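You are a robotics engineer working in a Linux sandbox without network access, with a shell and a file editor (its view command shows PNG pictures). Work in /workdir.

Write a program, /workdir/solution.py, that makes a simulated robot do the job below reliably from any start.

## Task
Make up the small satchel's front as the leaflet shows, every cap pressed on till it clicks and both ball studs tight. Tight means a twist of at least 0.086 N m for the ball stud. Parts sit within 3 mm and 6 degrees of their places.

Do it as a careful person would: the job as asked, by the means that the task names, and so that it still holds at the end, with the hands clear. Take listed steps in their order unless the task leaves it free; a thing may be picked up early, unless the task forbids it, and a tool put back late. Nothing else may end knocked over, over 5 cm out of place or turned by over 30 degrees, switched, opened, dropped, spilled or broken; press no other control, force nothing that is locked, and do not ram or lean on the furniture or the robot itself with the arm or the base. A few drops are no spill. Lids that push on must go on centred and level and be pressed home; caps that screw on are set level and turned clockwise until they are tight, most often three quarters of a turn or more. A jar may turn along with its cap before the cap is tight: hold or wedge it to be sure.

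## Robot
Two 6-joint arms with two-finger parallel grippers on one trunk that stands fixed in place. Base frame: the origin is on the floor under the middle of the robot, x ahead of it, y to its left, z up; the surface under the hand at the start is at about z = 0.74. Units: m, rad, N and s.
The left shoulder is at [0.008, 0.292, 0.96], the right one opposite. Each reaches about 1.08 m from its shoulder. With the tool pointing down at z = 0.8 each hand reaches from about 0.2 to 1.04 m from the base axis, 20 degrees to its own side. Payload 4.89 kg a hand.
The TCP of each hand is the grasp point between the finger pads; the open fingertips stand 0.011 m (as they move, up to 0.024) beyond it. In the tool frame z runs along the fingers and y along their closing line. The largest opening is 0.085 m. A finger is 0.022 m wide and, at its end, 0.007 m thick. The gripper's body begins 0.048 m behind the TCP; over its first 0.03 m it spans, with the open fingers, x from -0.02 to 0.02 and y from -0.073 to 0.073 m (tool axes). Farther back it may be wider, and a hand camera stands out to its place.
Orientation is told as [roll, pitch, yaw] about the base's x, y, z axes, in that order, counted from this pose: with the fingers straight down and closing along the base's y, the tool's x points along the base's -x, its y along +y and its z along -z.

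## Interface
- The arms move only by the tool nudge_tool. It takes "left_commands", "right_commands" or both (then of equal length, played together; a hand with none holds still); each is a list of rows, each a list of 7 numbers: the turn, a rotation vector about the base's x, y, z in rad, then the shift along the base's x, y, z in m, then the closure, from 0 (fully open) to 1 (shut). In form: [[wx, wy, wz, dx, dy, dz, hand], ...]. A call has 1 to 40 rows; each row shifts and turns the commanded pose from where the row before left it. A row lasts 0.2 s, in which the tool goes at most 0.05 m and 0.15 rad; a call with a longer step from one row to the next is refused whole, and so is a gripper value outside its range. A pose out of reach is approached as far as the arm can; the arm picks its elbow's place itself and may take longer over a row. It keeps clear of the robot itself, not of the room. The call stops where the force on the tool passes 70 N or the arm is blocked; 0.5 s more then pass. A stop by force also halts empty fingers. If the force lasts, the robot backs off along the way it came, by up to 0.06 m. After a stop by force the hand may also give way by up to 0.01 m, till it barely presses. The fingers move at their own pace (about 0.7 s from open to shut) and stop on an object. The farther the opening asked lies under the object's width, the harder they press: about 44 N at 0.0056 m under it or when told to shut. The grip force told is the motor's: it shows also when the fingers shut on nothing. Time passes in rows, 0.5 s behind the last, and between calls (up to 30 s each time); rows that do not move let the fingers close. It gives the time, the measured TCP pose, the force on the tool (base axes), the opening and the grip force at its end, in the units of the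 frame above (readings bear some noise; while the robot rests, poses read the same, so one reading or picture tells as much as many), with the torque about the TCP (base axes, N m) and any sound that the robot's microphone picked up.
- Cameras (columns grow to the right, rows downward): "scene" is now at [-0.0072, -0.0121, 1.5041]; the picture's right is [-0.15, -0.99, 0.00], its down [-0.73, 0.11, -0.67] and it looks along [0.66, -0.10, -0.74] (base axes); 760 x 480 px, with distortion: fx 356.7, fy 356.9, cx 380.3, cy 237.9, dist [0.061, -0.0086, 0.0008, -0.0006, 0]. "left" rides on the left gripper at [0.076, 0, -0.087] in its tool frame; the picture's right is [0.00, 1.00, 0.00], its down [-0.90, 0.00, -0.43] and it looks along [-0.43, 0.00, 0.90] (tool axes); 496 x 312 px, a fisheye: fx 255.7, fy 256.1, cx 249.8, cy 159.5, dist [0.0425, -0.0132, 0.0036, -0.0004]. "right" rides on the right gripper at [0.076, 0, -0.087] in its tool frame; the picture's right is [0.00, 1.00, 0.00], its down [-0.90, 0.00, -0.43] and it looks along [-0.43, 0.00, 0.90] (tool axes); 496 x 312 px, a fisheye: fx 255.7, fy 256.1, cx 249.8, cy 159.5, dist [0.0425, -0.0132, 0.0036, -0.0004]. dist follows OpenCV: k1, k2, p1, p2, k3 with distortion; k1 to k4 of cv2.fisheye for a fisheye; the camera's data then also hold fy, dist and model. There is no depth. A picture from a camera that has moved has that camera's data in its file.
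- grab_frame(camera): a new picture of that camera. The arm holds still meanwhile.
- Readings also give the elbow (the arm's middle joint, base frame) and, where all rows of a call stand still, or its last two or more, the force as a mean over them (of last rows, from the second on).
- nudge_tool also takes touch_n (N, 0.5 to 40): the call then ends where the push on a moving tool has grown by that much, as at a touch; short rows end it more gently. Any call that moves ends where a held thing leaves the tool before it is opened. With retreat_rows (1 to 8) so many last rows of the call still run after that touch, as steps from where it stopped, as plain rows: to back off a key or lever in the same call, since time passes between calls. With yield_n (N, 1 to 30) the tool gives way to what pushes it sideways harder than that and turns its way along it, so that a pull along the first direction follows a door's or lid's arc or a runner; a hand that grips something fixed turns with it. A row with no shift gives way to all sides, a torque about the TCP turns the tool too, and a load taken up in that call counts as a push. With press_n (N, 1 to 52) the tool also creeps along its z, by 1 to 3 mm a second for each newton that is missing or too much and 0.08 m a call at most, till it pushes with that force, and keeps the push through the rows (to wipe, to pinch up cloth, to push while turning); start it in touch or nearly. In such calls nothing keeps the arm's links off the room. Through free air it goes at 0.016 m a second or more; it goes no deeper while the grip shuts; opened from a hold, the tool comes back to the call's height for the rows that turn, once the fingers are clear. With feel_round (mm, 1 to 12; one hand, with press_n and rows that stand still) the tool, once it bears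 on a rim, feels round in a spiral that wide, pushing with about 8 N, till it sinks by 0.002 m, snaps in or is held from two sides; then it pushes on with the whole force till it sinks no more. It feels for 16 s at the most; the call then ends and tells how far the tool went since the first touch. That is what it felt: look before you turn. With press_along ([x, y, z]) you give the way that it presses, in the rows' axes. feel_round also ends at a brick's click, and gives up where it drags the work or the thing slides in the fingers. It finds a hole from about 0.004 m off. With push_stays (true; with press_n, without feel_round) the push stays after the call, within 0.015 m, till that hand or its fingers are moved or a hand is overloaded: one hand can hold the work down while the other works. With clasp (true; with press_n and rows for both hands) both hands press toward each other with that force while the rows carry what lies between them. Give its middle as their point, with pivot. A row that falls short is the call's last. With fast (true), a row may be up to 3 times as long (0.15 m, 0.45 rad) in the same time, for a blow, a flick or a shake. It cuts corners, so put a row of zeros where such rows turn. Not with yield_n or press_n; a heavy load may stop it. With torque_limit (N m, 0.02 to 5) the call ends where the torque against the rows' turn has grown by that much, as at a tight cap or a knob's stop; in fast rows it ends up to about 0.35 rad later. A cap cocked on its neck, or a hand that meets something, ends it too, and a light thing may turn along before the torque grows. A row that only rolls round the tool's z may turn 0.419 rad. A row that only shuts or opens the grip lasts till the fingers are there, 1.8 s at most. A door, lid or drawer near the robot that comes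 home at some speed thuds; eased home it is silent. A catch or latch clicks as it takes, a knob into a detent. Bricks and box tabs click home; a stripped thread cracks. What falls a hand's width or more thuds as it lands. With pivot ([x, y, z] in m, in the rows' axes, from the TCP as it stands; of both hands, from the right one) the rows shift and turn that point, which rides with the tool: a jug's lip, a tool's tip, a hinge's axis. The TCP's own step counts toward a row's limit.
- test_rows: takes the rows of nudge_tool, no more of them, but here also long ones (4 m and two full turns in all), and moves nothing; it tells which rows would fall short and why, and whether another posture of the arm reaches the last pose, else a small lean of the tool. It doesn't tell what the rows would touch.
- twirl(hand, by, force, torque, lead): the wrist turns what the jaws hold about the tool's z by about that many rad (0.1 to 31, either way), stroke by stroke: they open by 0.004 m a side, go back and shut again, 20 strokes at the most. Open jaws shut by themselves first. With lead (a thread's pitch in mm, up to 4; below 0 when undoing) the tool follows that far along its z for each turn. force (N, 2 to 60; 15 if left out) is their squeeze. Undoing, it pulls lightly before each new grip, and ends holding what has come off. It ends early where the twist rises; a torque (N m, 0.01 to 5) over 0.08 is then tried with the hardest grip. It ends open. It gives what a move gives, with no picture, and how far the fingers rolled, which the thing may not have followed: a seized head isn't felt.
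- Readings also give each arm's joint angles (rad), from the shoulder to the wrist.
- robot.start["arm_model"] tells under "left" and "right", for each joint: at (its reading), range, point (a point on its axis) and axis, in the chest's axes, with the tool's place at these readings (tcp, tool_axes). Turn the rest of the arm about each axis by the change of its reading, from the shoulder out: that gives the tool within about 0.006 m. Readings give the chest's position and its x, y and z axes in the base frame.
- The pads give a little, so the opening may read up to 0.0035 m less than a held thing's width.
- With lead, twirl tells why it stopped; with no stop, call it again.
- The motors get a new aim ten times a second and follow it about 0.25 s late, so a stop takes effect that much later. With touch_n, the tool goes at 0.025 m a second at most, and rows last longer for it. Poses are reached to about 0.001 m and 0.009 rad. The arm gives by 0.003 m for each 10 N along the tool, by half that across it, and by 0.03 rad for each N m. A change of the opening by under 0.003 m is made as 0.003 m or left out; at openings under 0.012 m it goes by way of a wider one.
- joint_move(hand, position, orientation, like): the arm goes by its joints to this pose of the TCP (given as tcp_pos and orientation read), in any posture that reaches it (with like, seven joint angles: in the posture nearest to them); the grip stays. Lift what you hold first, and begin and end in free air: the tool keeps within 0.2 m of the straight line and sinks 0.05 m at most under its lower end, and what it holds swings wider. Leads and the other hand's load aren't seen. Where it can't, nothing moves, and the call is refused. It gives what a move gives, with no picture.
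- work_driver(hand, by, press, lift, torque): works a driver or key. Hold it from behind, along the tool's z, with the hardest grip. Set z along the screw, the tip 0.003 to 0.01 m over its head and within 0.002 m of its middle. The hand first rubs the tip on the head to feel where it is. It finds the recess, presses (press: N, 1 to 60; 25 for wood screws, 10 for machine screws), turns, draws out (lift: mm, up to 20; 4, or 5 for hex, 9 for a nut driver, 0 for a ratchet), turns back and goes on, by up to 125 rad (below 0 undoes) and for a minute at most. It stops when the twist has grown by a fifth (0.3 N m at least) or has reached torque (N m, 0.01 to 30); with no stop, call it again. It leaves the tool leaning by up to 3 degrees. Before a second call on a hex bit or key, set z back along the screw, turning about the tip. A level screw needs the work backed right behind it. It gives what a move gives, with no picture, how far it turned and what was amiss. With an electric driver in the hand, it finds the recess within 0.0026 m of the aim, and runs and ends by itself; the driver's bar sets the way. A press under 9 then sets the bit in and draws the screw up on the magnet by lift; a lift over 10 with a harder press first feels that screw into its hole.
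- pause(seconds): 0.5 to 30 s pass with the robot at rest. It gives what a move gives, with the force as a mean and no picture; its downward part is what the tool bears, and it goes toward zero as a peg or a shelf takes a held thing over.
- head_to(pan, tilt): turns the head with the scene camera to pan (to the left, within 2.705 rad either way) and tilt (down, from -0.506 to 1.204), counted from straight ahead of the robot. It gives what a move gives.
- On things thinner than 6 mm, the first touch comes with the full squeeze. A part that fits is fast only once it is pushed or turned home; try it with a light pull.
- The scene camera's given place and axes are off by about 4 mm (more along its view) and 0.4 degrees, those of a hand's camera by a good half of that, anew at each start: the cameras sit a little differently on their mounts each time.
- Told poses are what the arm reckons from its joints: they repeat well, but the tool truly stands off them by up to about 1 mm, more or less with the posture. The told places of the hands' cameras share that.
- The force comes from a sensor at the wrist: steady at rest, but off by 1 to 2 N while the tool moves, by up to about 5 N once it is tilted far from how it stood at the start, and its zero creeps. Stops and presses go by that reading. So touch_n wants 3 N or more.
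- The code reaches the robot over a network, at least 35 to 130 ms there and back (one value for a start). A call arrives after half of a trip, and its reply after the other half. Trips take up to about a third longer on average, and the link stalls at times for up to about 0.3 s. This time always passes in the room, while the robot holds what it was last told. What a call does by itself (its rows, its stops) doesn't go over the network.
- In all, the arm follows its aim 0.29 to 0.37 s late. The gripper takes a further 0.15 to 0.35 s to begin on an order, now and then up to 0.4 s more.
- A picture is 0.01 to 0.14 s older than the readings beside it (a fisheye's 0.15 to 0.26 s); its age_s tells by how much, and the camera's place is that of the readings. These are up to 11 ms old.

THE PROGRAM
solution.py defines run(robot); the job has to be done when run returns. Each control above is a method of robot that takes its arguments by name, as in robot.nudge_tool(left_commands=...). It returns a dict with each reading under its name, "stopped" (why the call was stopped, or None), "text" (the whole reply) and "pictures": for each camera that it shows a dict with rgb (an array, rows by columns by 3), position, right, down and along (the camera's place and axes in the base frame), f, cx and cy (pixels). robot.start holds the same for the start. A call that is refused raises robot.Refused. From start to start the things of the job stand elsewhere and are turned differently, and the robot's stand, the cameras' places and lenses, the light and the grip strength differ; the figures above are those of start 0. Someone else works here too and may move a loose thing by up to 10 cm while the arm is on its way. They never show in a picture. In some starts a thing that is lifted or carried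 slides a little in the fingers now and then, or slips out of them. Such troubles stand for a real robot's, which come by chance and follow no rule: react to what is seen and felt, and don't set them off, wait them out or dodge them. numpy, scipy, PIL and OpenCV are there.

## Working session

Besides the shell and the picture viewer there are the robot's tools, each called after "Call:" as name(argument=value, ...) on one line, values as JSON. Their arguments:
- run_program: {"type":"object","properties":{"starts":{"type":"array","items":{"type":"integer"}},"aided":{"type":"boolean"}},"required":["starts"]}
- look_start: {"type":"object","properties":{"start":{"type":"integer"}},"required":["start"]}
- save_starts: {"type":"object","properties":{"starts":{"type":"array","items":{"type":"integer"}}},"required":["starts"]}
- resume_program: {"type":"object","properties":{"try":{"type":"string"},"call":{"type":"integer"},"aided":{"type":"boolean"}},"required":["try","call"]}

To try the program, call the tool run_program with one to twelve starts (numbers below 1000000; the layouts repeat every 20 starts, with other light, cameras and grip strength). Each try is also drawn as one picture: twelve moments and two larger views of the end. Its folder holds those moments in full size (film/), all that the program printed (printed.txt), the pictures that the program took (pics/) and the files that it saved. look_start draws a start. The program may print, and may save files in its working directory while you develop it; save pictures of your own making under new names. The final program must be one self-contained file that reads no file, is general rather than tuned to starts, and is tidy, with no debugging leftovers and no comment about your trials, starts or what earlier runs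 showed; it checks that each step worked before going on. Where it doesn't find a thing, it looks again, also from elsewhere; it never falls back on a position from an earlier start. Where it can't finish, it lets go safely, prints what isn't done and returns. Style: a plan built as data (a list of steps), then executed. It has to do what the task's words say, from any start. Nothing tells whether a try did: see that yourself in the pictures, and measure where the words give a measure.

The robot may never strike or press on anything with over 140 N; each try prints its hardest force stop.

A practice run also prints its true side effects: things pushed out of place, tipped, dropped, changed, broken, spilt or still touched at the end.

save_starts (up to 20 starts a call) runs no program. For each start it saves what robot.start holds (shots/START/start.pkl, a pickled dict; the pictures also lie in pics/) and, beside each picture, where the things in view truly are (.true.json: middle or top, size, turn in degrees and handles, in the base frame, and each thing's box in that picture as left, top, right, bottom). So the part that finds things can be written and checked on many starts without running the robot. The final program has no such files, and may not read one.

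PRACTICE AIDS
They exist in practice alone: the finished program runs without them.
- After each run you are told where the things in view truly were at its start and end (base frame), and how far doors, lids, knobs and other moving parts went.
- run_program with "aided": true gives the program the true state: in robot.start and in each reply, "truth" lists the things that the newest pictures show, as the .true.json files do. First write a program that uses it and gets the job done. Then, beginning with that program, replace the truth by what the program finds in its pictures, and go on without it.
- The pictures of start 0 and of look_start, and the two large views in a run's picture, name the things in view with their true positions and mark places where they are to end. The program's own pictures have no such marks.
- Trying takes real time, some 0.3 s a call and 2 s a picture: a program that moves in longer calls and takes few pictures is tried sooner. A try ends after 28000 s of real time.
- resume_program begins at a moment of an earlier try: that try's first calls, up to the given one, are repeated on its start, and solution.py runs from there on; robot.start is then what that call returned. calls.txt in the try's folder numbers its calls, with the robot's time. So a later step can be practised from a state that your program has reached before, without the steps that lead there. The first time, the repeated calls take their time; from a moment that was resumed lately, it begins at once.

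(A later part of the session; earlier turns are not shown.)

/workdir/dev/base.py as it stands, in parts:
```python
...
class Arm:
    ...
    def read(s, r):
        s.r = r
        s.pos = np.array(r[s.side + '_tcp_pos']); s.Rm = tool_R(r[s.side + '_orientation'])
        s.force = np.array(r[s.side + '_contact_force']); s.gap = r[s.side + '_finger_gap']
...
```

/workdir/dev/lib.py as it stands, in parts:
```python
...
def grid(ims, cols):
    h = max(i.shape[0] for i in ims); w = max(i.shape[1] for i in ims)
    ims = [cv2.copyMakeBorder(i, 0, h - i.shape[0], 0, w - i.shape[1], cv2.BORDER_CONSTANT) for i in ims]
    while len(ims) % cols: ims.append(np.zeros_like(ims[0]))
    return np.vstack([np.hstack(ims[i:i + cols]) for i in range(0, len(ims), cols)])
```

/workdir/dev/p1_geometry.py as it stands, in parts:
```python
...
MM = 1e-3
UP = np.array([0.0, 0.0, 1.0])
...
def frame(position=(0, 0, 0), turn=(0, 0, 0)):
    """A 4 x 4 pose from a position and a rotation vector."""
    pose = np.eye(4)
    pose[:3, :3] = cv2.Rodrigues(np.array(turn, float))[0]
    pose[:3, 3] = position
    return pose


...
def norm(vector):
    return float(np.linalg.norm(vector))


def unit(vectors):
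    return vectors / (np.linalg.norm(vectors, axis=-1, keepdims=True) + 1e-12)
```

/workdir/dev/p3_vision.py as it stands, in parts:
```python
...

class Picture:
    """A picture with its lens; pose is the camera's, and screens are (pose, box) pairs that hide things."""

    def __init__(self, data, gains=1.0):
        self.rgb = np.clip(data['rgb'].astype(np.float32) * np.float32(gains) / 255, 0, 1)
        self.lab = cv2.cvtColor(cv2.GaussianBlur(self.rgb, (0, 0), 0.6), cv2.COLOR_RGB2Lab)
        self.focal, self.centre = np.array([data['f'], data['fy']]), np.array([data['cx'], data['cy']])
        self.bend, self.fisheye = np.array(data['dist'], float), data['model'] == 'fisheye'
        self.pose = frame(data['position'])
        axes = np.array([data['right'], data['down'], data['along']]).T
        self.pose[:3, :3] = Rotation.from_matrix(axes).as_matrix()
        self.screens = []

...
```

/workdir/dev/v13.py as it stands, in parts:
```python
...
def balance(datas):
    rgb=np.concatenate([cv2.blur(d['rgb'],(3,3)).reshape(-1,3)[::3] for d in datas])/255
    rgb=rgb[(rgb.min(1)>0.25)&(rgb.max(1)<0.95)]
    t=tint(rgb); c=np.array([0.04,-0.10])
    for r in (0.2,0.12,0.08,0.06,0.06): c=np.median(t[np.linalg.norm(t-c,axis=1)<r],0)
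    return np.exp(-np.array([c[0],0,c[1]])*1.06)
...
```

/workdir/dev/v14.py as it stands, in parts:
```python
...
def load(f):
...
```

```bash
cd /workdir; cat dev/x4.py; ls runs shots | head -80; cat runs/015_start21/calls.txt | head -30
```

```text
KNOWN = []
def learn(reply):
    T = reply.get('truth') or []; T = T['things'] if isinstance(T, dict) else T
    for t in T:
        if not any(k['name'] == t['name'] and norm(np.array(k['centre']) - t['centre']) < 0.006 for k in KNOWN): KNOWN.append(t)
def take(name):
    t = [t for t in KNOWN if t['name'] == name and not t.get('used') and t['centre'][2] < 0.775][0]; t['used'] = 1
    return t
def calib(h, sat):
    pics = []
    for yaw in (0, 0.9, -0.9):
        h.move(viewpoint(sat[:3, 3], 0.10, yaw, -0.01)); pics.append(h.look())
    f = h.calibrate(pics, sat); print(h.side, 'mount', difference(h.mount, CAMERA_MOUNT) * 1e3, f.share, f.pose[:3, 3] * 1e3)
    return f.pose
def pick(h, shape, T, grasp, width, name, squeeze=0.004):
    h.closure = 1 - min(1, (width + 0.012) / FULL_GAP)
    G = T @ grasp
    h.move(lifted(h.pose, 0.03), lifted(G, 0.09), lifted(G, 0.04) @ frame((0.03, 0, 0)))
    p1 = h.look(); h.move(lifted(G, 0.02)); p2 = h.look()
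    f = fit(shape, T, [p1, p2], [3, 3, 2, 0, 0, 30 if isinstance(shape, Plate) else 0], (9, 7, 5, 3.5, 2.5, 1.5, 1.5)); print(name, 'seen', difference(f.pose, T) * 1e3, f.share)
    T = f.pose; G = T @ grasp; keep(name + '_pre', p2, [(shape, T)])
    h.move(lifted(G, 0.008)); h.settle(lifted(G, 0.008)); h.move(G, step=0.004); show('down', h, G)
    h.set_gap(width - squeeze); show('shut', h, G)
    held = inverse(h.pose) @ T
    h.move(lifted(G, 0.012), lifted(G, 0.08), step=0.02); show('up', h)
    return held
def hover(h, shape, held, sat, seat, height, name):
    goal = lifted(sat @ seat @ inverse(held), height)
    h.move(lifted(goal, 0.03), goal); p = h.look()
    f = fit(shape, h.pose @ held, [p], [2, 2, 2, 10, 10, 20] if isinstance(shape, Plate) else [2, 2, .3, 0, 0, 0])
    print('  held', difference(inverse(h.pose) @ f.pose, held) * 1e3, f.doubt * 1e3, f.share)
    held = inverse(h.pose) @ f.pose
    p.screens.append((f.pose, shape.box + [[-MM], [MM]]))
    s = fit(SATCHEL, sat, [p], [2, 2, .3, 0, 0, 10], (3, 2, 1.5)); print('  sat', difference(s.pose, sat) * 1e3, s.doubt * 1e3, s.share)
    p.screens.pop(); keep(name + '_hover', p, [(shape, f.pose), (SATCHEL, s.pose)])
    goal = s.pose @ seat @ inverse(held)
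    h.settle(lifted(goal, height)); show('aligned', h, goal)
    return goal
def near(yaw, want):
    return yaw + np.pi * round((want - yaw) / np.pi)
def lay(h, shape, sat, seat, width, at, turn, depth, name, centre=0):
    t = take(shape.name)
    T = level((*t['centre'][:2], 0.761 if shape is not CONCHO else 0.755), np.radians(t['yaw']) if shape is not CONCHO else yaw_of(sat)) @ frame((0, -centre, 0))
    turn = near(yaw_of(sat) + turn, 0.1) - yaw_of(sat)
    held = pick(h, shape, T, level((0, at, finger_reach(width) - depth), turn), width, name)
    goal = hover(h, shape, held, sat, frame(seat), 0.018, name)
    h.play(h.rows([lifted(goal, -0.001)], 0.002), touch_n=4); show('touch', h, goal)
    h.set_gap(width + 0.006); show('open', h, goal)
    h.move(lifted(goal, 0.04), step=0.015); p = h.look()
    f = fit(shape, sat @ frame(seat), [p], [2, 2, 2, 20, 20, 40]); print('  placed', difference(inverse(sat) @ f.pose, frame(seat)) * 1e3, f.share); keep(name + '_done', p, [(shape, f.pose)])
def cap(h, shape, sat, seat, name, above, mode, turn=np.pi / 2):
    t = take(shape.name); width = 2 * shape.radius
    turn = near(yaw_of(sat) + turn, 0.1) - yaw_of(sat)
    held = pick(h, shape, level((*t['centre'][:2], 0.755)), frame((0, 0, finger_reach(width) + above)), width, name, 0.006)
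    goal = hover(h, shape, held, sat, level(seat, turn), 0.010, name)
    h.play(h.rows([lifted(goal, -0.001)], 0.002), touch_n=4); show('touch', h, goal)
    if mode == 'shut':
        h.set_gap(0.022); h.move(lifted(goal, 0.014), step=0.015); h.set_gap(0); goal = lifted(goal, shape.height - above)
        h.play(h.rows([lifted(goal, -0.001)], 0.002), touch_n=4); show('touch', h, goal)
    h.play([[0, 0, 0, 0, 0, -0.0012, h.closure]] * 12, touch_n=15); show(' push', h, goal)
    h.set_gap(0.022); h.move(lifted(goal, 0.03), step=0.015); keep(f'{name}_done', h.look())
def run(robot):
    h = Hand(robot, 'right')
    h.mount = varied(CAMERA_MOUNT, np.array([0.43, -0.8, -0.22, 0.28, -1.35, 0.97]) * MM)
    sat = level((0.6630, -0.0375, 0.7827), np.radians(-87.3))
    p = h.look(); sat = fit(SATCHEL, sat, [p], [2, 2, .3, 0, 0, 10], (3, 2, 1.5)).pose
    def tr():
        T = robot.grab_frame(camera='right')['truth']; T = T['things'] if isinstance(T, dict) else T
        return [(t['name'], t['centre'], t['yaw']) for t in T if t['name'] == 'small satchel' or t['name'] == 'ball stud' and t['centre'][2] > 0.8]
    print(tr())
    for tq in (0.09, 0.11, 0.13, 0.15, 0.18, 0.22, 0.27, 0.33, 0.45):
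        goal = level(carry(sat, (-0.0541, -0.0441, 0.012 + finger_reach(0.016) + 0.002)), 0.5)
        h.move(goal); h.settle(goal)
        h.note(robot.twirl(hand='right', by=1.5, force=20, torque=tq, lead=0.8)); print(tq, extra(h), tr())
        p = h.look(); sat = fit(SATCHEL, sat, [p], [4, 4, .3, 0, 0, 50], (9, 6, 4, 3, 2, 1.5)).pose
    h.set_gap(0.03); h.move(lifted(goal, 0.04))
runs:
002_start2
003_start0
004_start0
005_start0
006_start0
007_start0
008_start3
009_start3
010_start3
011_start3
012_start3
013_start3
014_start3
015_start20
015_start21
015_start22
015_start23
015_start24
015_start25
015_start26
015_start27
015_start28
015_start29
016_start31
016_start33
016_start36
016_start37
016_start39

shots:
0
1
10
11
12
13
14
15
16
17
18
19
2
3
4
5
6
7
8
9
1 3.5 s nudge_tool
2 5.0 s nudge_tool
3 5.1 s grab_frame
4 7.7 s nudge_tool
5 7.8 s grab_frame
6 10.0 s nudge_tool
7 10.1 s grab_frame
8 13.4 s nudge_tool
9 13.5 s grab_frame
10 14.9 s nudge_tool
11 18.5 s nudge_tool
12 18.7 s grab_frame
13 21.0 s nudge_tool
14 21.1 s grab_frame
15 23.4 s nudge_tool
16 23.6 s grab_frame
17 27.3 s nudge_tool
18 30.0 s nudge_tool
19 30.2 s grab_frame
20 32.3 s nudge_tool
21 32.4 s grab_frame
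22 35.7 s nudge_tool
23 35.9 s grab_frame
24 37.6 s nudge_tool
25 37.7 s grab_frame
26 40.5 s nudge_tool
27 40.6 s grab_frame
28 41.9 s nudge_tool
29 44.6 s nudge_tool
30 44.8 s grab_frame
```

View /workdir/start0/pics/000_scene.png

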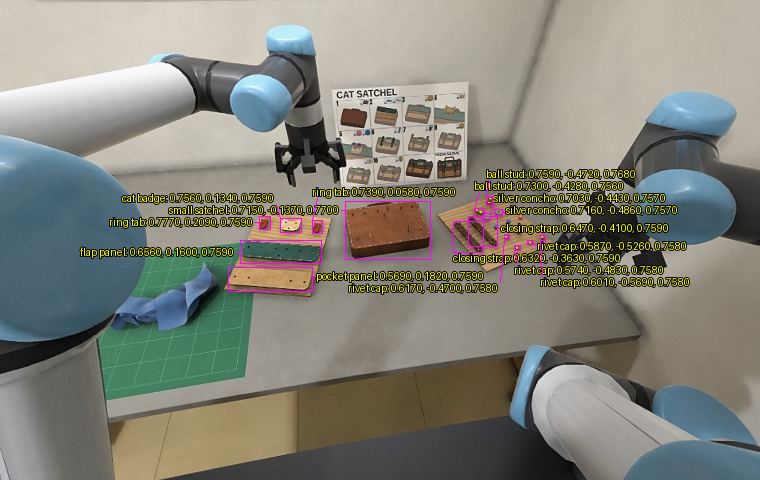

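```bash
cd /workdir; cat > dev/v15.py <<'E'
exec(open('/workdir/dev/lib.py').read())
ims=[]
for f in ('runs/015_start20','runs/015_start22'):
    D=pickle.load(open(f+'/survey.pkl','rb'))
    for k,i in (('left_board',0),('right_board',0),('right_board',1),('right_studs',0),('right_satchel',1),('left_board',2)):
        ims.append(D['views'][k][i]['data']['rgb'][:,:,::-1])
cv2.imwrite('pics/t.png',grid(ims,3))
D=pickle.load(open('runs/015_start20/survey.pkl','rb')); T=D['truth']; T=T['things'] if isinstance(T,dict) else T
for t in T: print(t)
E
python3 dev/v15.py
```

```text
{'name': 'small satchel', 'centre': [0.715, -0.137, 0.77], 'size': [0.222, 0.19, 0.06], 'yaw': -87.0, 'tilt': 0, 'foot_top_z': [0.74, 0.8]}
{'name': 'pocket panel', 'centre': [0.569, 0.182, 0.759], 'size': [0.204, 0.054, 0.004], 'yaw': -104.0, 'tilt': 0, 'foot_top_z': [0.757, 0.761]}
{'name': 'flap panel', 'centre': [0.656, 0.16, 0.759], 'size': [0.21, 0.056, 0.004], 'yaw': -104.0, 'tilt': 0, 'foot_top_z': [0.757, 0.761]}
{'name': 'cat badge', 'centre': [0.756, 0.134, 0.759], 'size': [0.054, 0.049, 0.004], 'yaw': -104.0, 'tilt': 0, 'foot_top_z': [0.757, 0.761]}
{'name': 'closing strap', 'centre': [0.632, -0.363, 0.759], 'size': [0.019, 0.123, 0.004], 'yaw': -73.0, 'tilt': 0, 'foot_top_z': [0.757, 0.761]}
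{'name': 'ring tab', 'centre': [0.777, 0.209, 0.759], 'size': [0.027, 0.052, 0.004], 'yaw': -104.0, 'tilt': 0, 'foot_top_z': [0.757, 0.761]}
{'name': 'silver concho', 'centre': [0.703, -0.443, 0.757], 'size': [0.022, 0.022, 0.004], 'yaw': -73.0, 'tilt': 0, 'foot_top_z': [0.755, 0.759]}
{'name': 'closing strap', 'centre': [0.647, -0.41, 0.759], 'size': [0.019, 0.123, 0.004], 'yaw': -73.0, 'tilt': 0, 'foot_top_z': [0.757, 0.761]}
{'name': 'ring tab', 'centre': [0.739, 0.058, 0.759], 'size': [0.027, 0.052, 0.004], 'yaw': -104.0, 'tilt': 0, 'foot_top_z': [0.757, 0.761]}
{'name': 'silver concho', 'centre': [0.716, -0.486, 0.757], 'size': [0.022, 0.022, 0.004], 'yaw': -73.0, 'tilt': 0, 'foot_top_z': [0.755, 0.759]}
{'name': 'ball stud', 'centre': [0.73, -0.428, 0.756], 'size': [0.017, 0.017, 0.026], 'yaw': -52.0, 'tilt': 87, 'foot_top_z': [0.745, 0.768]}
{'name': 'ball stud', 'centre': [0.759, -0.472, 0.768], 'size': [0.017, 0.017, 0.026], 'yaw': -73.0, 'tilt': 0, 'foot_top_z': [0.755, 0.781]}
{'name': 'rivet cap', 'centre': [0.574, -0.483, 0.758], 'size': [0.014, 0.014, 0.007], 'yaw': -73.0, 'tilt': 0, 'foot_top_z': [0.755, 0.762]}
{'name': 'rivet cap', 'centre': [0.587, -0.526, 0.758], 'size': [0.014, 0.014, 0.007], 'yaw': -73.0, 'tilt': 0, 'foot_top_z': [0.755, 0.762]}
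{'name': 'rivet cap', 'centre': [0.601, -0.569, 0.758], 'size': [0.014, 0.014, 0.007], 'yaw': -73.0, 'tilt': 0, 'foot_top_z': [0.755, 0.762]}
{'name': 'rivet cap', 'centre': [0.617, -0.47, 0.758], 'size': [0.014, 0.014, 0.007], 'yaw': -73.0, 'tilt': 0, 'foot_top_z': [0.755, 0.762]}
```

View /workdir/pics/t.png

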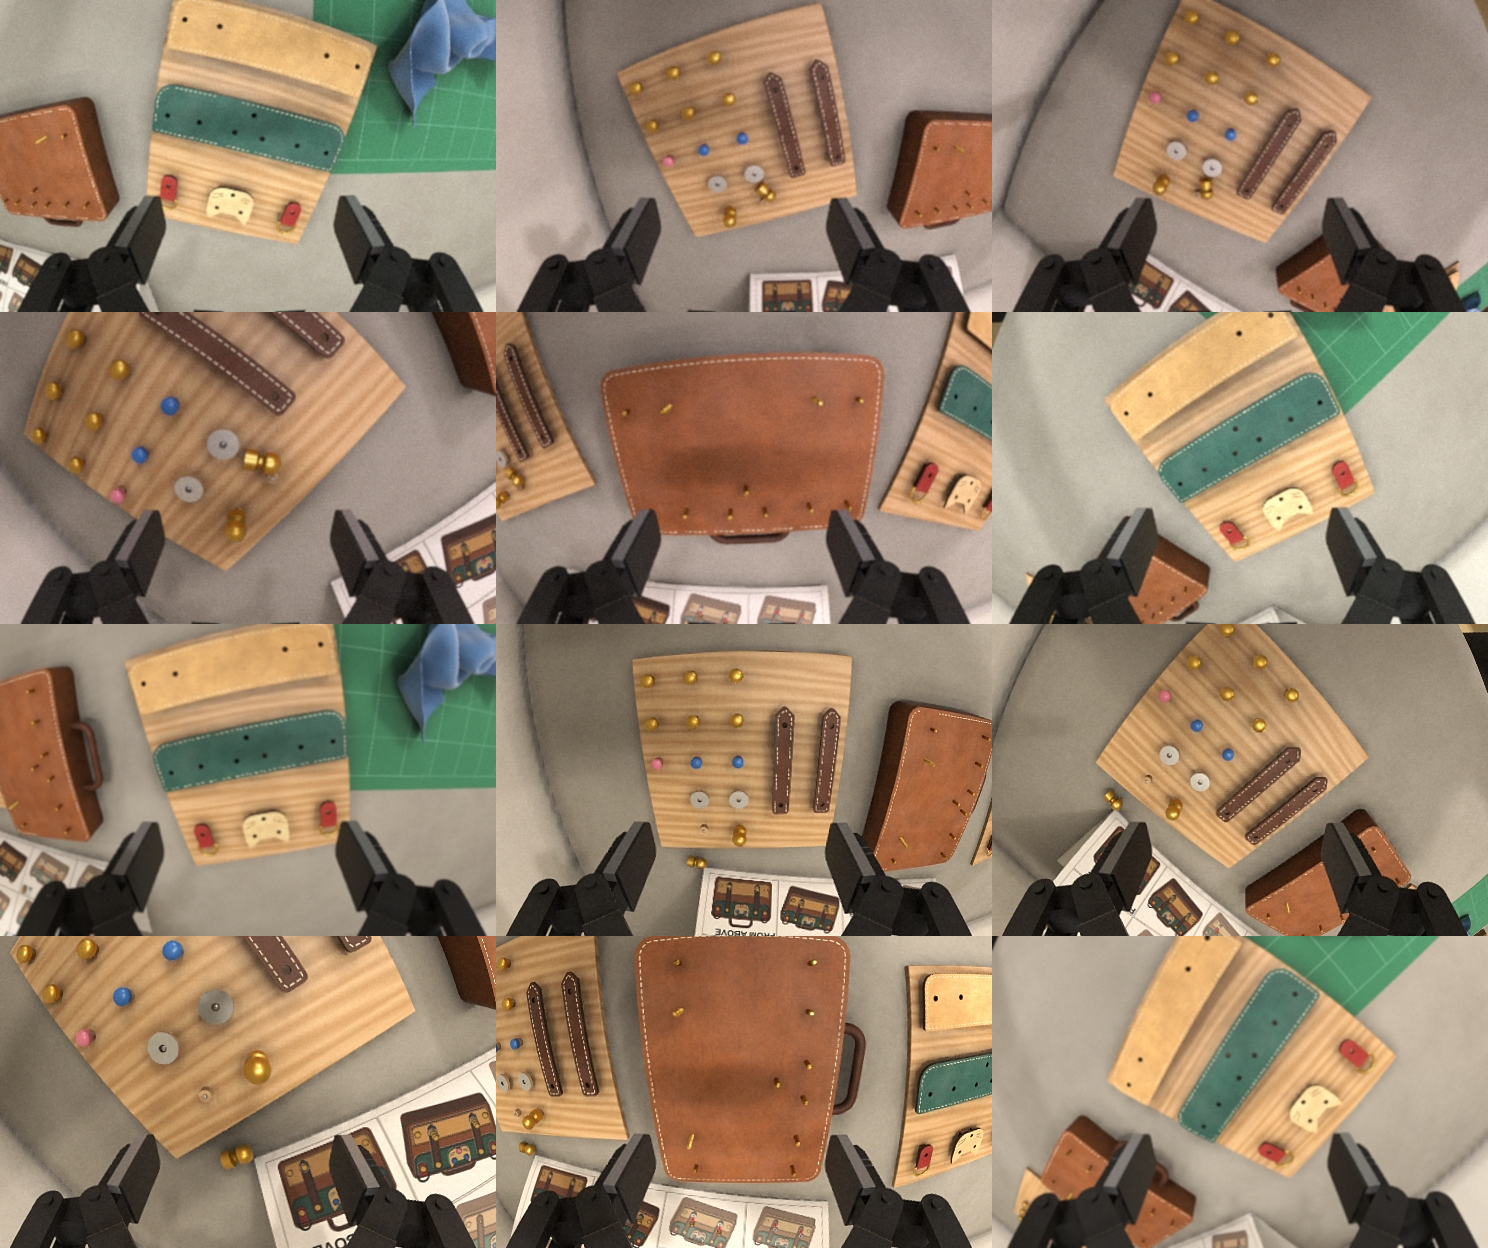

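```bash
cd /workdir; grep -E "^(touch| push|  placed|  held|badge|nose|eye|strap|tab|cap|concho)" runs/010_start3/printed.txt | cut -c1-190 | head -70; python3 - <<'E'
import pickle,numpy as np
np.set_printoptions(precision=3,suppress=True,linewidth=200)
for s in (0,7,13):
    S=pickle.load(open(f'/workdir/shots/{s}/start.pkl','rb'))
    print(S['chest position'], S['head pan, tilt'], S['left_tcp_pos'],S['right_tcp_pos'])
for side in('left','right'):
    m=S['arm_model'][side]; 
    print(side, {k:(v if k!='joints' else '') for k,v in m.items()} if isinstance(m,dict) else '')
    for j in (m['joints'] if 'joints' in m else []): print(j)
E
```

```text
badge seen [-0.53  0.26 -0.75  0.    0.    2.34] 0.765111583721771
  held [ 0.01  0.04 -0.53  0.11  1.6   4.99] [0.15 0.05 0.25 5.28 5.13 3.36] 0.7083913049688417
touch [ 0.4  -0.18  1.11 -2.67 -4.54 -0.4 ] F [-0.6  0.2 -0.4] M [-0.04 -0.03  0.02] gap 54.0 grip 21.1 ["stopped in row 10 (left hand): the force on the tool changed by as much as was asked
  placed [ 0.57  0.52  0.61  4.12 -3.34 -5.2 ] 0.7766097194687867
nose seen [-0.52  0.88  0.11 -0.    0.   -0.  ] 0.7657437313745927
  held [ 0.22 -0.65  0.03  0.   -0.   -0.  ] [0.24 0.16 0.29 0.   0.   0.  ] 0.6872452117392944
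touch [ 0.5   0.01  0.85 -2.96 -1.11  0.38] F [-0.1 -0.7  1.1] M [0.09 0.   0.03] gap 12.2 grip 29.3 ["stopped in row 6 (right hand): the force on the tool changed by as much as was asked; t
 push [ 0.8   0.01 -0.85 -0.96 -1.04 -1.61] F [ 0.  -0.5  0.8] M [ 0.08 -0.03  0.01] gap 12.2 grip 28.5 ['heard: snap', "stopped in row 10 (right hand): the force on the tool changed by as m
eye0 seen [-0.42  0.47 -0.92  0.    0.   -0.  ] 0.8305054664434075
  held [ 0.17  0.78  0.04  0.   -0.    0.  ] [0.14 0.23 0.29 0.   0.   0.  ] 0.7542604326563376
touch [ 0.29  0.61 -0.54  2.    0.1   2.28] F [-0.2 -0.1  2.1] M [ 0.17 -0.08  0.02] gap 12.2 grip 30.0 []
 push [ 0.29  0.91 -1.14 -0.1   2.    2.29] F [-0.8  0.1  2.2] M [ 0.02 -0.09  0.02] gap 12.2 grip 29.5 ['heard: snap', "stopped in row 9 (right hand): the force on the tool changed by as mu
eye1 seen [-0.98  0.71  0.68 -0.   -0.   -0.  ] 0.8723588272726566
  held [-0.08 -0.82 -0.03  0.    0.   -0.  ] [0.24 0.2  0.29 0.   0.   0.  ] 0.5702624993310791
touch [ 0.11  0.03  1.45 -2.94 -2.09 -6.07] F [ 0.  -0.4  1.5] M [0.07 0.   0.02] gap 12.2 grip 28.7 ["stopped in row 6 (right hand): the force on the tool changed by as much as was asked; t
 push [ 0.61 -0.07 -0.15 -2.94 -2.09 -6.07] F [-0.1 -0.1  1.3] M [ 0.04 -0.02  0.01] gap 12.5 grip 29.2 ['heard: snap', "stopped in row 9 (right hand): the force on the tool changed by as mu
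strap-0.0541 seen [-1.38  0.63  0.89  0.    0.    3.14] 0.7019550077359014
  held [-0.6   0.45  0.01 -0.5  -2.23  5.46] [0.12 0.02 0.26 9.49 3.67 0.66] 0.7706665528707329
touch [ 0.05  0.77  1.13 -0.53  0.73 -3.57] F [-0.3  0.   3.2] M [ 0.05 -0.19  0.07] gap 18.6 grip 20.9 []
  placed [-0.78 -0.3  -0.37  5.72 -1.2  -7.33] 0.8115581192015724
strap0.0541 seen [-1.05  0.31  0.34 -0.   -0.    4.06] 0.6370603363903282
  held [ 0.14 -0.32  1.09 -1.11 -1.05 -0.79] [0.11 0.02 0.26 9.5  3.75 0.66] 0.7656552515443101
touch [ 0.06  0.21 -0.29 -2.07 -1.14  3.44] F [-0.1 -0.9  1.6] M [ 0.13 -0.03  0.02] gap 18.6 grip 20.3 []
  placed [ 0.21 -0.96  0.71 14.29 -2.32  8.17] 0.783148979234344
tab-0.0892 seen [-1.86  0.52 -0.35  0.    0.    0.28] 0.7481499120425186
  held [-0.3  -0.25  0.35 -2.04  0.83  9.24] [ 0.44  0.12  0.72  9.59  8.82 15.35] 0.6021374830615223
touch [ 0.25 -0.26  9.6   0.01 -2.14 -0.77] F [-0.4 -0.2 -0.1] M [0.02 0.01 0.01] gap 20.1 grip 21.2 ["stopped in row 7 (left hand): the force on the tool changed by as much as was asked; th
  placed [  0.63  -1.39   2.53  18.54  -1.49 -15.  ] 0.7723728632754189
tab0.0892 seen [-1.72  0.97  0.27  0.    0.   -3.92] 0.7559082227323329
  held [-0.52 -0.23  0.44 -1.86 -1.16 13.27] [ 0.44  0.14  0.72  9.5   9.05 13.78] 0.5373538662912746
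touch [-0.12  0.02  1.58  2.15 -1.08  5.48] F [0.1 0.2 0.3] M [-0.01  0.    0.02] gap 20.1 grip 21.2 ["stopped in row 10 (left hand): the force on the tool changed by as much as was asked; t
  placed [-0.36 -0.82  1.91 12.48 -0.38 -8.73] 0.77659805778933
cap-0.0892 seen [-0.21  0.31 -0.06  0.    0.    0.  ] 0.7520222407678172
  held [ 0.4  -0.32  0.04 -0.   -0.   -0.  ] [0.26 0.22 0.3  0.   0.   0.  ] 0.5241601228761922
touch [ 0.08  0.45  1.9  -4.92 -2.19  2.81] F [0.4 0.4 1.6] M [-0.02  0.01  0.01] gap 13.7 grip 25.8 ["stopped in row 6 (right hand): the force on the tool changed by as much as was asked; t
 push [ 0.28  0.45 -0.2  -2.   -0.08  2.81] F [0.8 0.2 2.8] M [-0.04  0.    0.  ] gap 13.7 grip 25.0 ['heard: snap', "stopped in row 10 (right hand): the force on the tool changed by as much
cap-0.0541 seen [-0.96 -0.17  0.65  0.   -0.    0.  ] 0.6620488814324431
  held [-0.16 -0.4   0.05  0.   -0.   -0.  ] [0.22 0.17 0.29 0.   0.   0.  ] 0.6687461390789828
touch [ 0.28  0.02  1.74 -0.   -0.   -2.3 ] F [ 0.4 -0.2  2.1] M [0.07 0.06 0.01] gap 13.7 grip 25.9 ["stopped in row 6 (right hand): the force on the tool changed by as much as was asked; t
 push [ 0.58  0.02 -1.46  2.    0.08 -2.3 ] F [0.8 0.5 1.5] M [-0.02  0.1   0.02] gap 13.7 grip 25.7 ['heard: snap', "stopped in row 11 (right hand): the force on the tool changed by as much
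cap0.0541 seen [-0.48  0.32 -0.19  0.   -0.    0.  ] 0.7377934226647649
  held [-0.23  0.77  0.01  0.   -0.   -0.  ] [0.22 0.23 0.3  0.   0.   0.  ] 0.46746164150425074
touch [ 0.23 -0.08  0.4  -0.09  2.    0.27] F [0.3 0.3 2.3] M [-0.01  0.01  0.01] gap 13.7 grip 26.2 ["stopped in row 6 (right hand): the force on the tool changed by as much as was asked; t
 push [ 0.73  0.12 -1.6  -0.08  2.   -0.73] F [0.  0.4 2.1] M [0.01 0.02 0.01] gap 13.7 grip 25.8 ['heard: snap', "stopped in row 10 (right hand): the force on the tool changed by as much as
cap0.0892 seen [-0.95  0.51  1.72 -0.   -0.    0.  ] 0.6577496695195595
  held [ 0.08 -0.02  0.06  0.   -0.   -0.  ] [0.24 0.19 0.29 0.   0.   0.  ] 0.6173629768299796
touch [-0.21  0.33  2.54 -1.96 -1.07 -0.07] F [0.1 0.1 2.3] M [0.02 0.05 0.01] gap 13.7 grip 26.2 ["stopped in row 6 (right hand): the force on the tool changed by as much as was asked; the 
 push [-0.01  0.23 -0.56 -1.96 -1.07 -0.07] F [-0.1  0.   1.5] M [0.01 0.   0.01] gap 13.7 grip 25.3 ['heard: snap', "stopped in row 10 (right hand): the force on the tool changed by as much
concho-0.0541 seen [-1.76  0.47  1.78 -0.    0.   -0.  ] 0.6804969540404786
  held [-0.11 -0.98 -0.08 -0.    0.   -0.  ] [0.18 0.08 0.27 0.   0.   0.  ] 0.719653298114553
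touch [ 0.31  0.3   1.01 -3.07  1.89 -0.69] F [-0.1 -0.6  0.4] M [0.08 0.04 0.  ] gap 20.5 grip 21.2 ["stopped in row 10 (right hand): the force on the tool changed by as much as was asked; 
  placed [-0.27  0.13 -0.01  3.18 -0.96  1.43] 0.6813467375467249
concho0.0541 seen [-1.52  0.51  1.5   0.    0.    0.  ] 0.5818694715139565
  held [-0.68 -0.01 -0.09 -0.    0.   -0.  ] [0.18 0.08 0.26 0.   0.   0.  ] 0.7514049924004974
touch [-0.31 -0.07  0.34  2.96  1.11 -3.14] F [-0.1 -0.3  1. ] M [ 0.06 -0.02  0.02] gap 20.5 grip 21.7 ["stopped in row 10 (right hand): the force on the tool changed by as much as was aske
  placed [-0.04 -0.76  0.08  8.72 -1.51 -0.54] 0.6935594741339516
[-0.0001, -0.0, 0.9599] [-0.152, 0.836] [0.648, 0.0367, 0.9988] [0.3427, -0.4441, 0.9943]
[-0.0001, 0.0001, 0.96] [0.01, 0.84] [0.602, 0.0765, 1.0146] [0.4185, -0.373, 1.0137]
[-0.0, -0.0002, 0.9598] [-0.129, 0.77] [0.6433, 0.0652, 1.0164] [0.5288, -0.3924, 1.0888]
left {'at': [0.34854, 0.45344, 0.0, 1.33221, 1.78582, 1.5701, 0.34715], 'range': [[-2.96706, 2.96706], [-1.65806, 1.95477], [0.0, 0.0], [0.03491, 2.86234], [-1.15192, 4.76475], [-2.96706, 2.96706], [-3.05433, 3.05433]], 'point': [[0.06, 0.42, 0.0], [0.0129, 0.2903, 0.0], [0.0129, 0.2903, 0.0], [0.2326, 0.3498, 0.382], [0.5926, 0.2191, 0.2984], [0.5492, 0.0997, 0.2984], [0.6432, 0.0655, 0.1985]], 'axis': [[0.0, 0.0, -1.0], [0.3415, 0.9399, 0.0], [0.0, 0.0, 0.0], [0.3415, 0.9399, 0.0], [-0.3415, -0.9399, 0.0], [0.9399, -0.3415, 0.0002], [0.0, 0.0006, 1.0]], 'slides': [False, False, False, False, False, False, False], 'tcp': [0.6432, 0.0654, 0.0564], 'tool_axes': [[-1.0, 0.0013, 0.0], [0.0013, 1.0, -0.0006], [0.0, -0.0006, -1.0]]}
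right {'at': [-0.22986, -0.09041, 0.0, 1.79525, 1.70519, 1.57132, -0.22916], 'range': [[-2.96706, 2.96706], [-1.65806, 1.95477], [0.0, 0.0], [0.03491, 2.86234], [-1.15192, 4.76475], [-2.96706, 2.96706], [-3.05433, 3.05433]], 'point': [[0.06, -0.42, 0.0], [0.0915, -0.2856, 0.0], [0.0915, -0.2856, 0.0], [0.0242, -0.4044, 0.4233], [0.4025, -0.493, 0.3708], [0.4314, -0.3693, 0.3708], [0.5288, -0.3922, 0.2709]], 'axis': [[0.0, 0.0, 1.0], [0.2279, 0.9737, 0.0], [0.0, 0.0, 0.0], [0.2279, 0.9737, 0.0], [-0.2279, -0.9737, 0.0], [-0.9737, 0.2279, -0.0003], [0.0002, -0.0006, -1.0]], 'slides': [False, False, False, False, False, False, False], 'tcp': [0.5289, -0.3923, 0.1288], 'tool_axes': [[-1.0, 0.0008, -0.0002], [0.0008, 1.0, -0.0006], [0.0002, -0.0006, -1.0]]}
```

```bash
cd /workdir; mkdir -p old; cp dev/p*.py old/; cat > dev/p2_shapes.py <<'E'


# ---------------------------------------------------------------- shapes (drawn in mm)

STEP, LIGHT_LINE, DARK_LINE = 0, 1, -1
HOLE_RADIUS = 2.5

# Heights of the surfaces that things rest on.
TABLE, BOARD, PEDESTAL, RISER, FACE = 0.740, 0.748, 0.755, 0.757, 0.782

# A colour is a range of log(red / green) and a range of log(blue / green), after white balance.
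GREY = (-0.08, 0.08), (-0.11, 0.10)
WOOD = (0.09, 0.27), (-0.38, -0.12)
TAN = (0.10, 0.28), (-0.42, -0.20)
CREAM = (-0.03, 0.12), (-0.32, -0.10)
BROWN = (0.27, 0.62), (-0.48, -0.16)
DARK_BROWN = (0.17, 0.50), (-0.22, 0.02)
GREEN = (-0.75, -0.18), (-0.16, 0.14)
RED = (0.55, 1.40), (-0.25, 0.25)
GOLD = (0.03, 0.50), (-2.00, -0.42)
BLUE = (-1.00, -0.12), (0.18, 1.10)
PINK = (0.22, 0.80), (0.03, 0.40)


def arc(x, y, radius, start, end):
    angles = np.radians(np.linspace(start, end, 2 + int(abs(end - start) / 12)))
    return np.c_[x + radius * np.cos(angles), y + radius * np.sin(angles)]


def mirrored(right_half):
    """A closed anticlockwise outline from its right half, given from the bottom up."""
    half = np.vstack(right_half).astype(float)
    return np.vstack([half, half[::-1] * (-1, 1), half[:1]])


def rounded(half_width, bottom, top, bottom_radius, top_radius):
    return mirrored([arc(half_width - bottom_radius, bottom + bottom_radius, bottom_radius, -90, 0),
                     arc(half_width - top_radius, top - top_radius, top_radius, 0, 90)])


def raised(line, height):
    """Points in m from a flat line and its height, both in mm."""
    return np.c_[line, np.full(len(line), height)] * MM


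def along(line, spacing):
    """Evenly spaced points on a line of points, and the line's direction at each."""
    run = np.r_[0, np.cumsum(np.linalg.norm(np.diff(line, axis=0), axis=1))]
    count = max(2, int(round(run[-1] / spacing)))
    places = (np.arange(count) + 0.5) * run[-1] / count

    def at(offset):
        return np.stack([np.interp(places + offset, run, column) for column in line.T], -1)

    return at(0), unit(at(0.3 * spacing) - at(-0.3 * spacing))


def contour_of(lines):
    """Points, directions and kinds from (line in m, spacing in mm, kind of edge) entries."""
    pieces = []
    for line, spacing, kind in lines:
        points, directions = along(line, spacing * MM)
        pieces.append((points, directions, np.full(len(points), kind)))
    return [np.concatenate(column) for column in zip(*pieces)]


class Shape:
    """spots are (colour, points) pairs, blocks are sets of points whose hulls hold the shape,
    and rests are the poses in which it may lie on a floor at height 0."""

    def __init__(self, name, spots, blocks, rests, stand):
        self.name, self.spots, self.blocks, self.rests, self.stand = name, spots, blocks, rests, stand
        self.box = np.array([blocks[0].min(0), blocks[0].max(0)])


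class Plate(Shape):
    """A flat part with its origin on its face; y points to the satchel's handle."""

    def __init__(self, name, colour, outline, holes=(), stitches=None, marks=(), thickness=4.0, trim=None):
        self.height, self.holes = thickness * MM, np.reshape(holes, (-1, 2))
        spacing = np.clip(np.ptp(outline, axis=0).max() / 80, 0.9, 2.2)
        lines = [(raised(outline, 0), spacing, STEP)]
        lines += [(raised(arc(x, y, HOLE_RADIUS, 0, 360), 0), 1.0, STEP) for x, y in holes]
        lines += [(raised(mark, 0), 1.5, DARK_LINE) for mark in marks]
        if stitches is not None:
            lines.append((raised(stitches, 0), 0.6 * spacing, LIGHT_LINE))
        self.face = contour_of(lines)
        self.foot = contour_of([(raised(outline, -thickness), spacing, STEP)])
        inner = [spot for spot in lattice(outline.min(0), outline.max(0), 3 * spacing)
                 if cv2.pointPolygonTest(outline.astype(np.float32), tuple(spot), True) > 4.5
                 and np.all(np.linalg.norm(self.holes - spot, axis=1) > 5)]
        spots, blocks = [(colour, raised(inner, 0))], [np.vstack([raised(outline, 0), raised(outline, -thickness)])]
        if trim:
            trim_colour, line, height, radius = trim
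            spots.append((trim_colour, along(raised(line, height), 2 * MM)[0]))
            blocks.append(np.vstack([raised(arc(x, y, radius, 0, 360), height + radius) for x, y in line]))
        super().__init__(name, spots, blocks, [frame(UP * self.height)], RISER)

    def contour(self, eye):
        """What a camera at eye (in the part's frame) sees of the edges."""
        points, directions, _ = self.foot
        facing = np.sum(np.cross(directions, UP) * unit(eye - points), axis=1) > 0.3
        facing &= self.height < 10 * MM
        return [np.concatenate([top, low[facing]]) for top, low in zip(self.face, self.foot)]


class Turned(Shape):
    """A round part with its origin in the middle of its foot, made of convex (radius, height) profiles."""

    def __init__(self, name, colour, profiles, bore=None, may_lie=False):
        self.bore = bore
        self.radius, self.height = np.vstack(profiles).max(0) * MM
        ring = unit(along(arc(0, 0, 1, 0, 360), 0.1)[0])
        bodies = [np.vstack([raised(radius * ring, height) for radius, height in profile]) for profile in profiles]
        inner = np.vstack([0.6 * body[::7] + 0.4 * body.mean(0) for body in bodies])
        if bore:
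            inner = raised(0.65 * self.radius / MM * ring[::3], self.height / MM)
        rests = [frame()] + [frame(UP * self.radius, (0, np.pi / 2, 0))] * may_lie
        super().__init__(name, [(colour, inner)], bodies, rests, PEDESTAL)
        self.box = np.array([[-self.radius, -self.radius, 0], [self.radius, self.radius, self.height]])

    def contour(self, eye):
        """The silhouette from eye (in the part's frame), and the rims of a flat face."""
        sight = unit(UP * self.height / 2 - eye)
        axes = np.linalg.svd(sight[None])[2][1:]

        def flat(points):
            return ((points - eye) @ axes.T / ((points - eye) @ sight)[:, None] * 1e3).astype(np.float32)

        rims = [body[cv2.convexHull(flat(body), returnPoints=False)[:, 0]] for body in self.blocks]
        pieces = []
        for rim in rims:
            points, directions, kinds = contour_of([(np.vstack([rim, rim[:1]]), 0.7, STEP)])
            free = np.ones(len(points), bool)
            for hull in (flat(other) for other in rims if other is not rim):
                free &= [cv2.pointPolygonTest(hull, (float(u), float(v)), True) < -3 for u, v in flat(points)]
            pieces.append((points[free], directions[free], kinds[free]))
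        if self.bore:
            top = self.height / MM if eye[2] > 0 else 0.0
            near = np.degrees(np.arctan2(eye[1], eye[0]))
            pieces.append(contour_of([(raised(arc(0, 0, self.bore, 0, 360), top), 0.6, STEP),
                                      (raised(arc(0, 0, self.radius / MM, near - 55, near + 55), top), 0.7, STEP)]))
        return [np.concatenate(column) for column in zip(*pieces)]


def domed(radius, side, height):
    angles = np.radians(np.linspace(0, 80, 7))
    return [(radius, 0), *zip(radius * np.cos(angles), side + (height - side) * np.sin(angles) / np.sin(angles[-1]))]


SATCHEL = Plate('satchel', BROWN, rounded(111.15, -78.1, 78.1, 14, 14), thickness=42.0,
                stitches=rounded(107.4, -74.3, 74.3, 10.6, 10.6),
                trim=(DARK_BROWN, [(-38, 95), (-29, 104), (29, 104), (38, 95)], -21, 5))
FLAP = Plate('flap panel', GREEN, rounded(105.1, -28.1, 28.1, 19, 4.5),
             [(-89, 6), (-54, 6), (-15, 8), (0, -15), (15, 8), (54, 6), (89, 6)],
             rounded(102.15, -25.05, 25.05, 16, 2.5))
POCKET = Plate('pocket panel', TAN, rounded(102.1, -27.1, 27.1, 13, 3.5),
               [(-89, -4), (-54, -4), (54, -4), (89, -4)], rounded(99.15, -24.05, 24.05, 9.5, 1.5))
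BADGE = Plate('cat badge', CREAM, mirrored([arc(11, -8.5, 16.1, -90, 0), (27.1, 11.5), (24, 24.7), (9, 11.6)]),
              [(-15, 5.5), (0, -17.5), (15, 5.5)],
              marks=[[(side * 11.5, low), (side * 22.5, high)]
                     for side in (-1, 1) for low, high in ((-13, -7.7), (-16.3, -13.5))])
STRAP = Plate('closing strap', DARK_BROWN, mirrored([(0, -61.9), (9.5, -52.8), arc(5.5, 57.7, 4, 0, 90)]),
              [(0, -42), (0, 50)], mirrored([(0, -57.8), (6.55, -51.4), (6.55, 58.7)]))
TAB = Plate('ring tab', RED, rounded(10, -14, 21, 10, 0.3), [(0, 0)],
            trim=(GOLD, [(-12, 19), *arc(0, 22.5, 12, 180, 0), (12, 19)], -2, 1.5))
RIVET_CAP = Turned('rivet cap', GOLD, [domed(6.9, 4.2, 6.8)])
EYE_CAP = Turned('eye cap', BLUE, [domed(6.05, 4.3, 7.2)])
NOSE_CAP = Turned('nose cap', PINK, [domed(6.05, 4.3, 7.2)])
CONCHO = Turned('silver concho', GREY, [[(11.1, 0), (11.1, 4)]], bore=2.6)
STUD = Turned('ball stud', GOLD, [[(7.9, 0), (7.9, 7.2), (5, 9.5)], arc(0, 18.2, 8.25, -70, 80)], may_lie=True)


# ---------------------------------------------------------------- the hand's shape
# Its frame has the origin at the TCP, z up along the fingers and y along their closing line.

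FULL_GAP = 0.085
FINGER_REACH = ([0.0, 12.3, 21.3, 29.3, 42.4, 55.3, 68.4, 85.1], [24.0, 24.1, 24.0, 23.6, 22.2, 20.0, 16.6, 10.8])
CAMERA_MOUNT = frame((-0.0757, 0, 0.087), (0, -np.radians(25.51), 0)) @ np.array(
    [[0, 1, 0, 0], [1, 0, 0, 0], [0, 0, -1, 0], [0, 0, 0, 1.0]])


def finger_reach(gap):
    """How far the fingertips stand beyond the TCP at this opening."""
    return float(np.interp(gap / MM, *FINGER_REACH)) * MM


class Pads:
    """The outlines of the wide open finger pads."""

    edges = contour_of([(np.array(line) * MM, 0.6, STEP) for side in (-1, 1) for line in (
        [(-9.3, side * 43.4, -10), (-9.3, side * 48.4, -10)],
        [(-6.5, side * 42.4, -10), (8, side * 42.4, -10)],
        [(10.1, side * 42.4, -8), (10.1, side * 42.4, 15)])])

    def contour(self, eye):
        return self.edges


def hand_boxes(gap):
    """Boxes in the hand's frame that hold the fingers and the gripper's body."""
    inner, tip = gap / 2 - 0.7 * MM, -finger_reach(gap)
    boxes = [[(-0.022, -0.075, 0.046), (0.022, 0.075, 0.12)]]
    for side in (-1, 1):
        for half, thickness, low, high in ((0.011, 0.009, tip, tip + 0.040), (0.010, 0.017, tip + 0.004, tip + 0.040),
                                           (0.019, 0.040, tip + 0.034, 0.050)):
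            near, far = sorted((side * inner, side * (inner + thickness)))
            boxes.append([(-half, near, low), (half, far, high)])
    return np.array(boxes)
E
cat >> dev/p1_geometry.py <<'E'


def lattice(low, high, spacing):
    """Evenly spaced points that fill a box, its faces included."""
    axes = [np.linspace(a, b, 1 + int(np.ceil((b - a) / spacing))) for a, b in zip(low, high)]
    return np.stack(np.meshgrid(*axes, indexing='ij'), -1).reshape(-1, len(axes))
E
python3 - <<'E'
s=open('/workdir/dev/p3_vision.py').read()
s=s.replace('''class Picture:
''','''def tint_of(rgb):
    logs = np.log(rgb + 0.03)
    return logs[..., ::2] - logs[..., 1:2]


def likeness(tints, colour):
    """From 0 to 1, how well each tint lies in a colour's ranges."""
    low, high = np.array(colour, np.float32).T
    return np.prod(np.clip(0.5 + np.minimum(tints - low, high - tints) / 0.06, 0, 1), axis=-1)


def white_balance(images):
    """The gains that make the commonest nearly grey tint, the table's, grey."""
    rgb = np.concatenate([cv2.blur(image, (3, 3)).reshape(-1, 3)[::3] for image in images]) / 255
    tints = tint_of(rgb[(rgb.min(1) > 0.25) & (rgb.max(1) < 0.95)])
    grey = np.array([0.04, -0.10])
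    for radius in (0.2, 0.12, 0.08, 0.06, 0.06):
        grey = np.median(tints[np.linalg.norm(tints - grey, axis=1) < radius], axis=0)
    return np.exp(-1.06 * np.array([grey[0], 0, grey[1]]))


class Picture:
''')
s=s.replace('''        self.lab = cv2.cvtColor(cv2.GaussianBlur(self.rgb, (0, 0), 0.6), cv2.COLOR_RGB2Lab)
''','''        smooth = cv2.GaussianBlur(self.rgb, (0, 0), 0.6)
        self.lab, self.tint = cv2.cvtColor(smooth, cv2.COLOR_RGB2Lab), tint_of(smooth)
''')
open('/workdir/dev/p3_vision.py','w').write(s)
E
cat > dev/v16.py <<'E'
exec(open('/workdir/dev/lib.py').read())
ims=[]
for f in sorted(glob.glob('runs/01[56]_start*/survey.pkl'))[:12]:
    D=pickle.load(open(f,'rb'))
    p=Picture(D['scene'],white_balance([D['scene']['rgb']]))
    ims.append((p.rgb[20:400,150:650,::-1]*255).astype(np.uint8))
cv2.imwrite('pics/t.png',grid(ims,4))
E
python3 dev/v16.py
```

```text
(no output)
```

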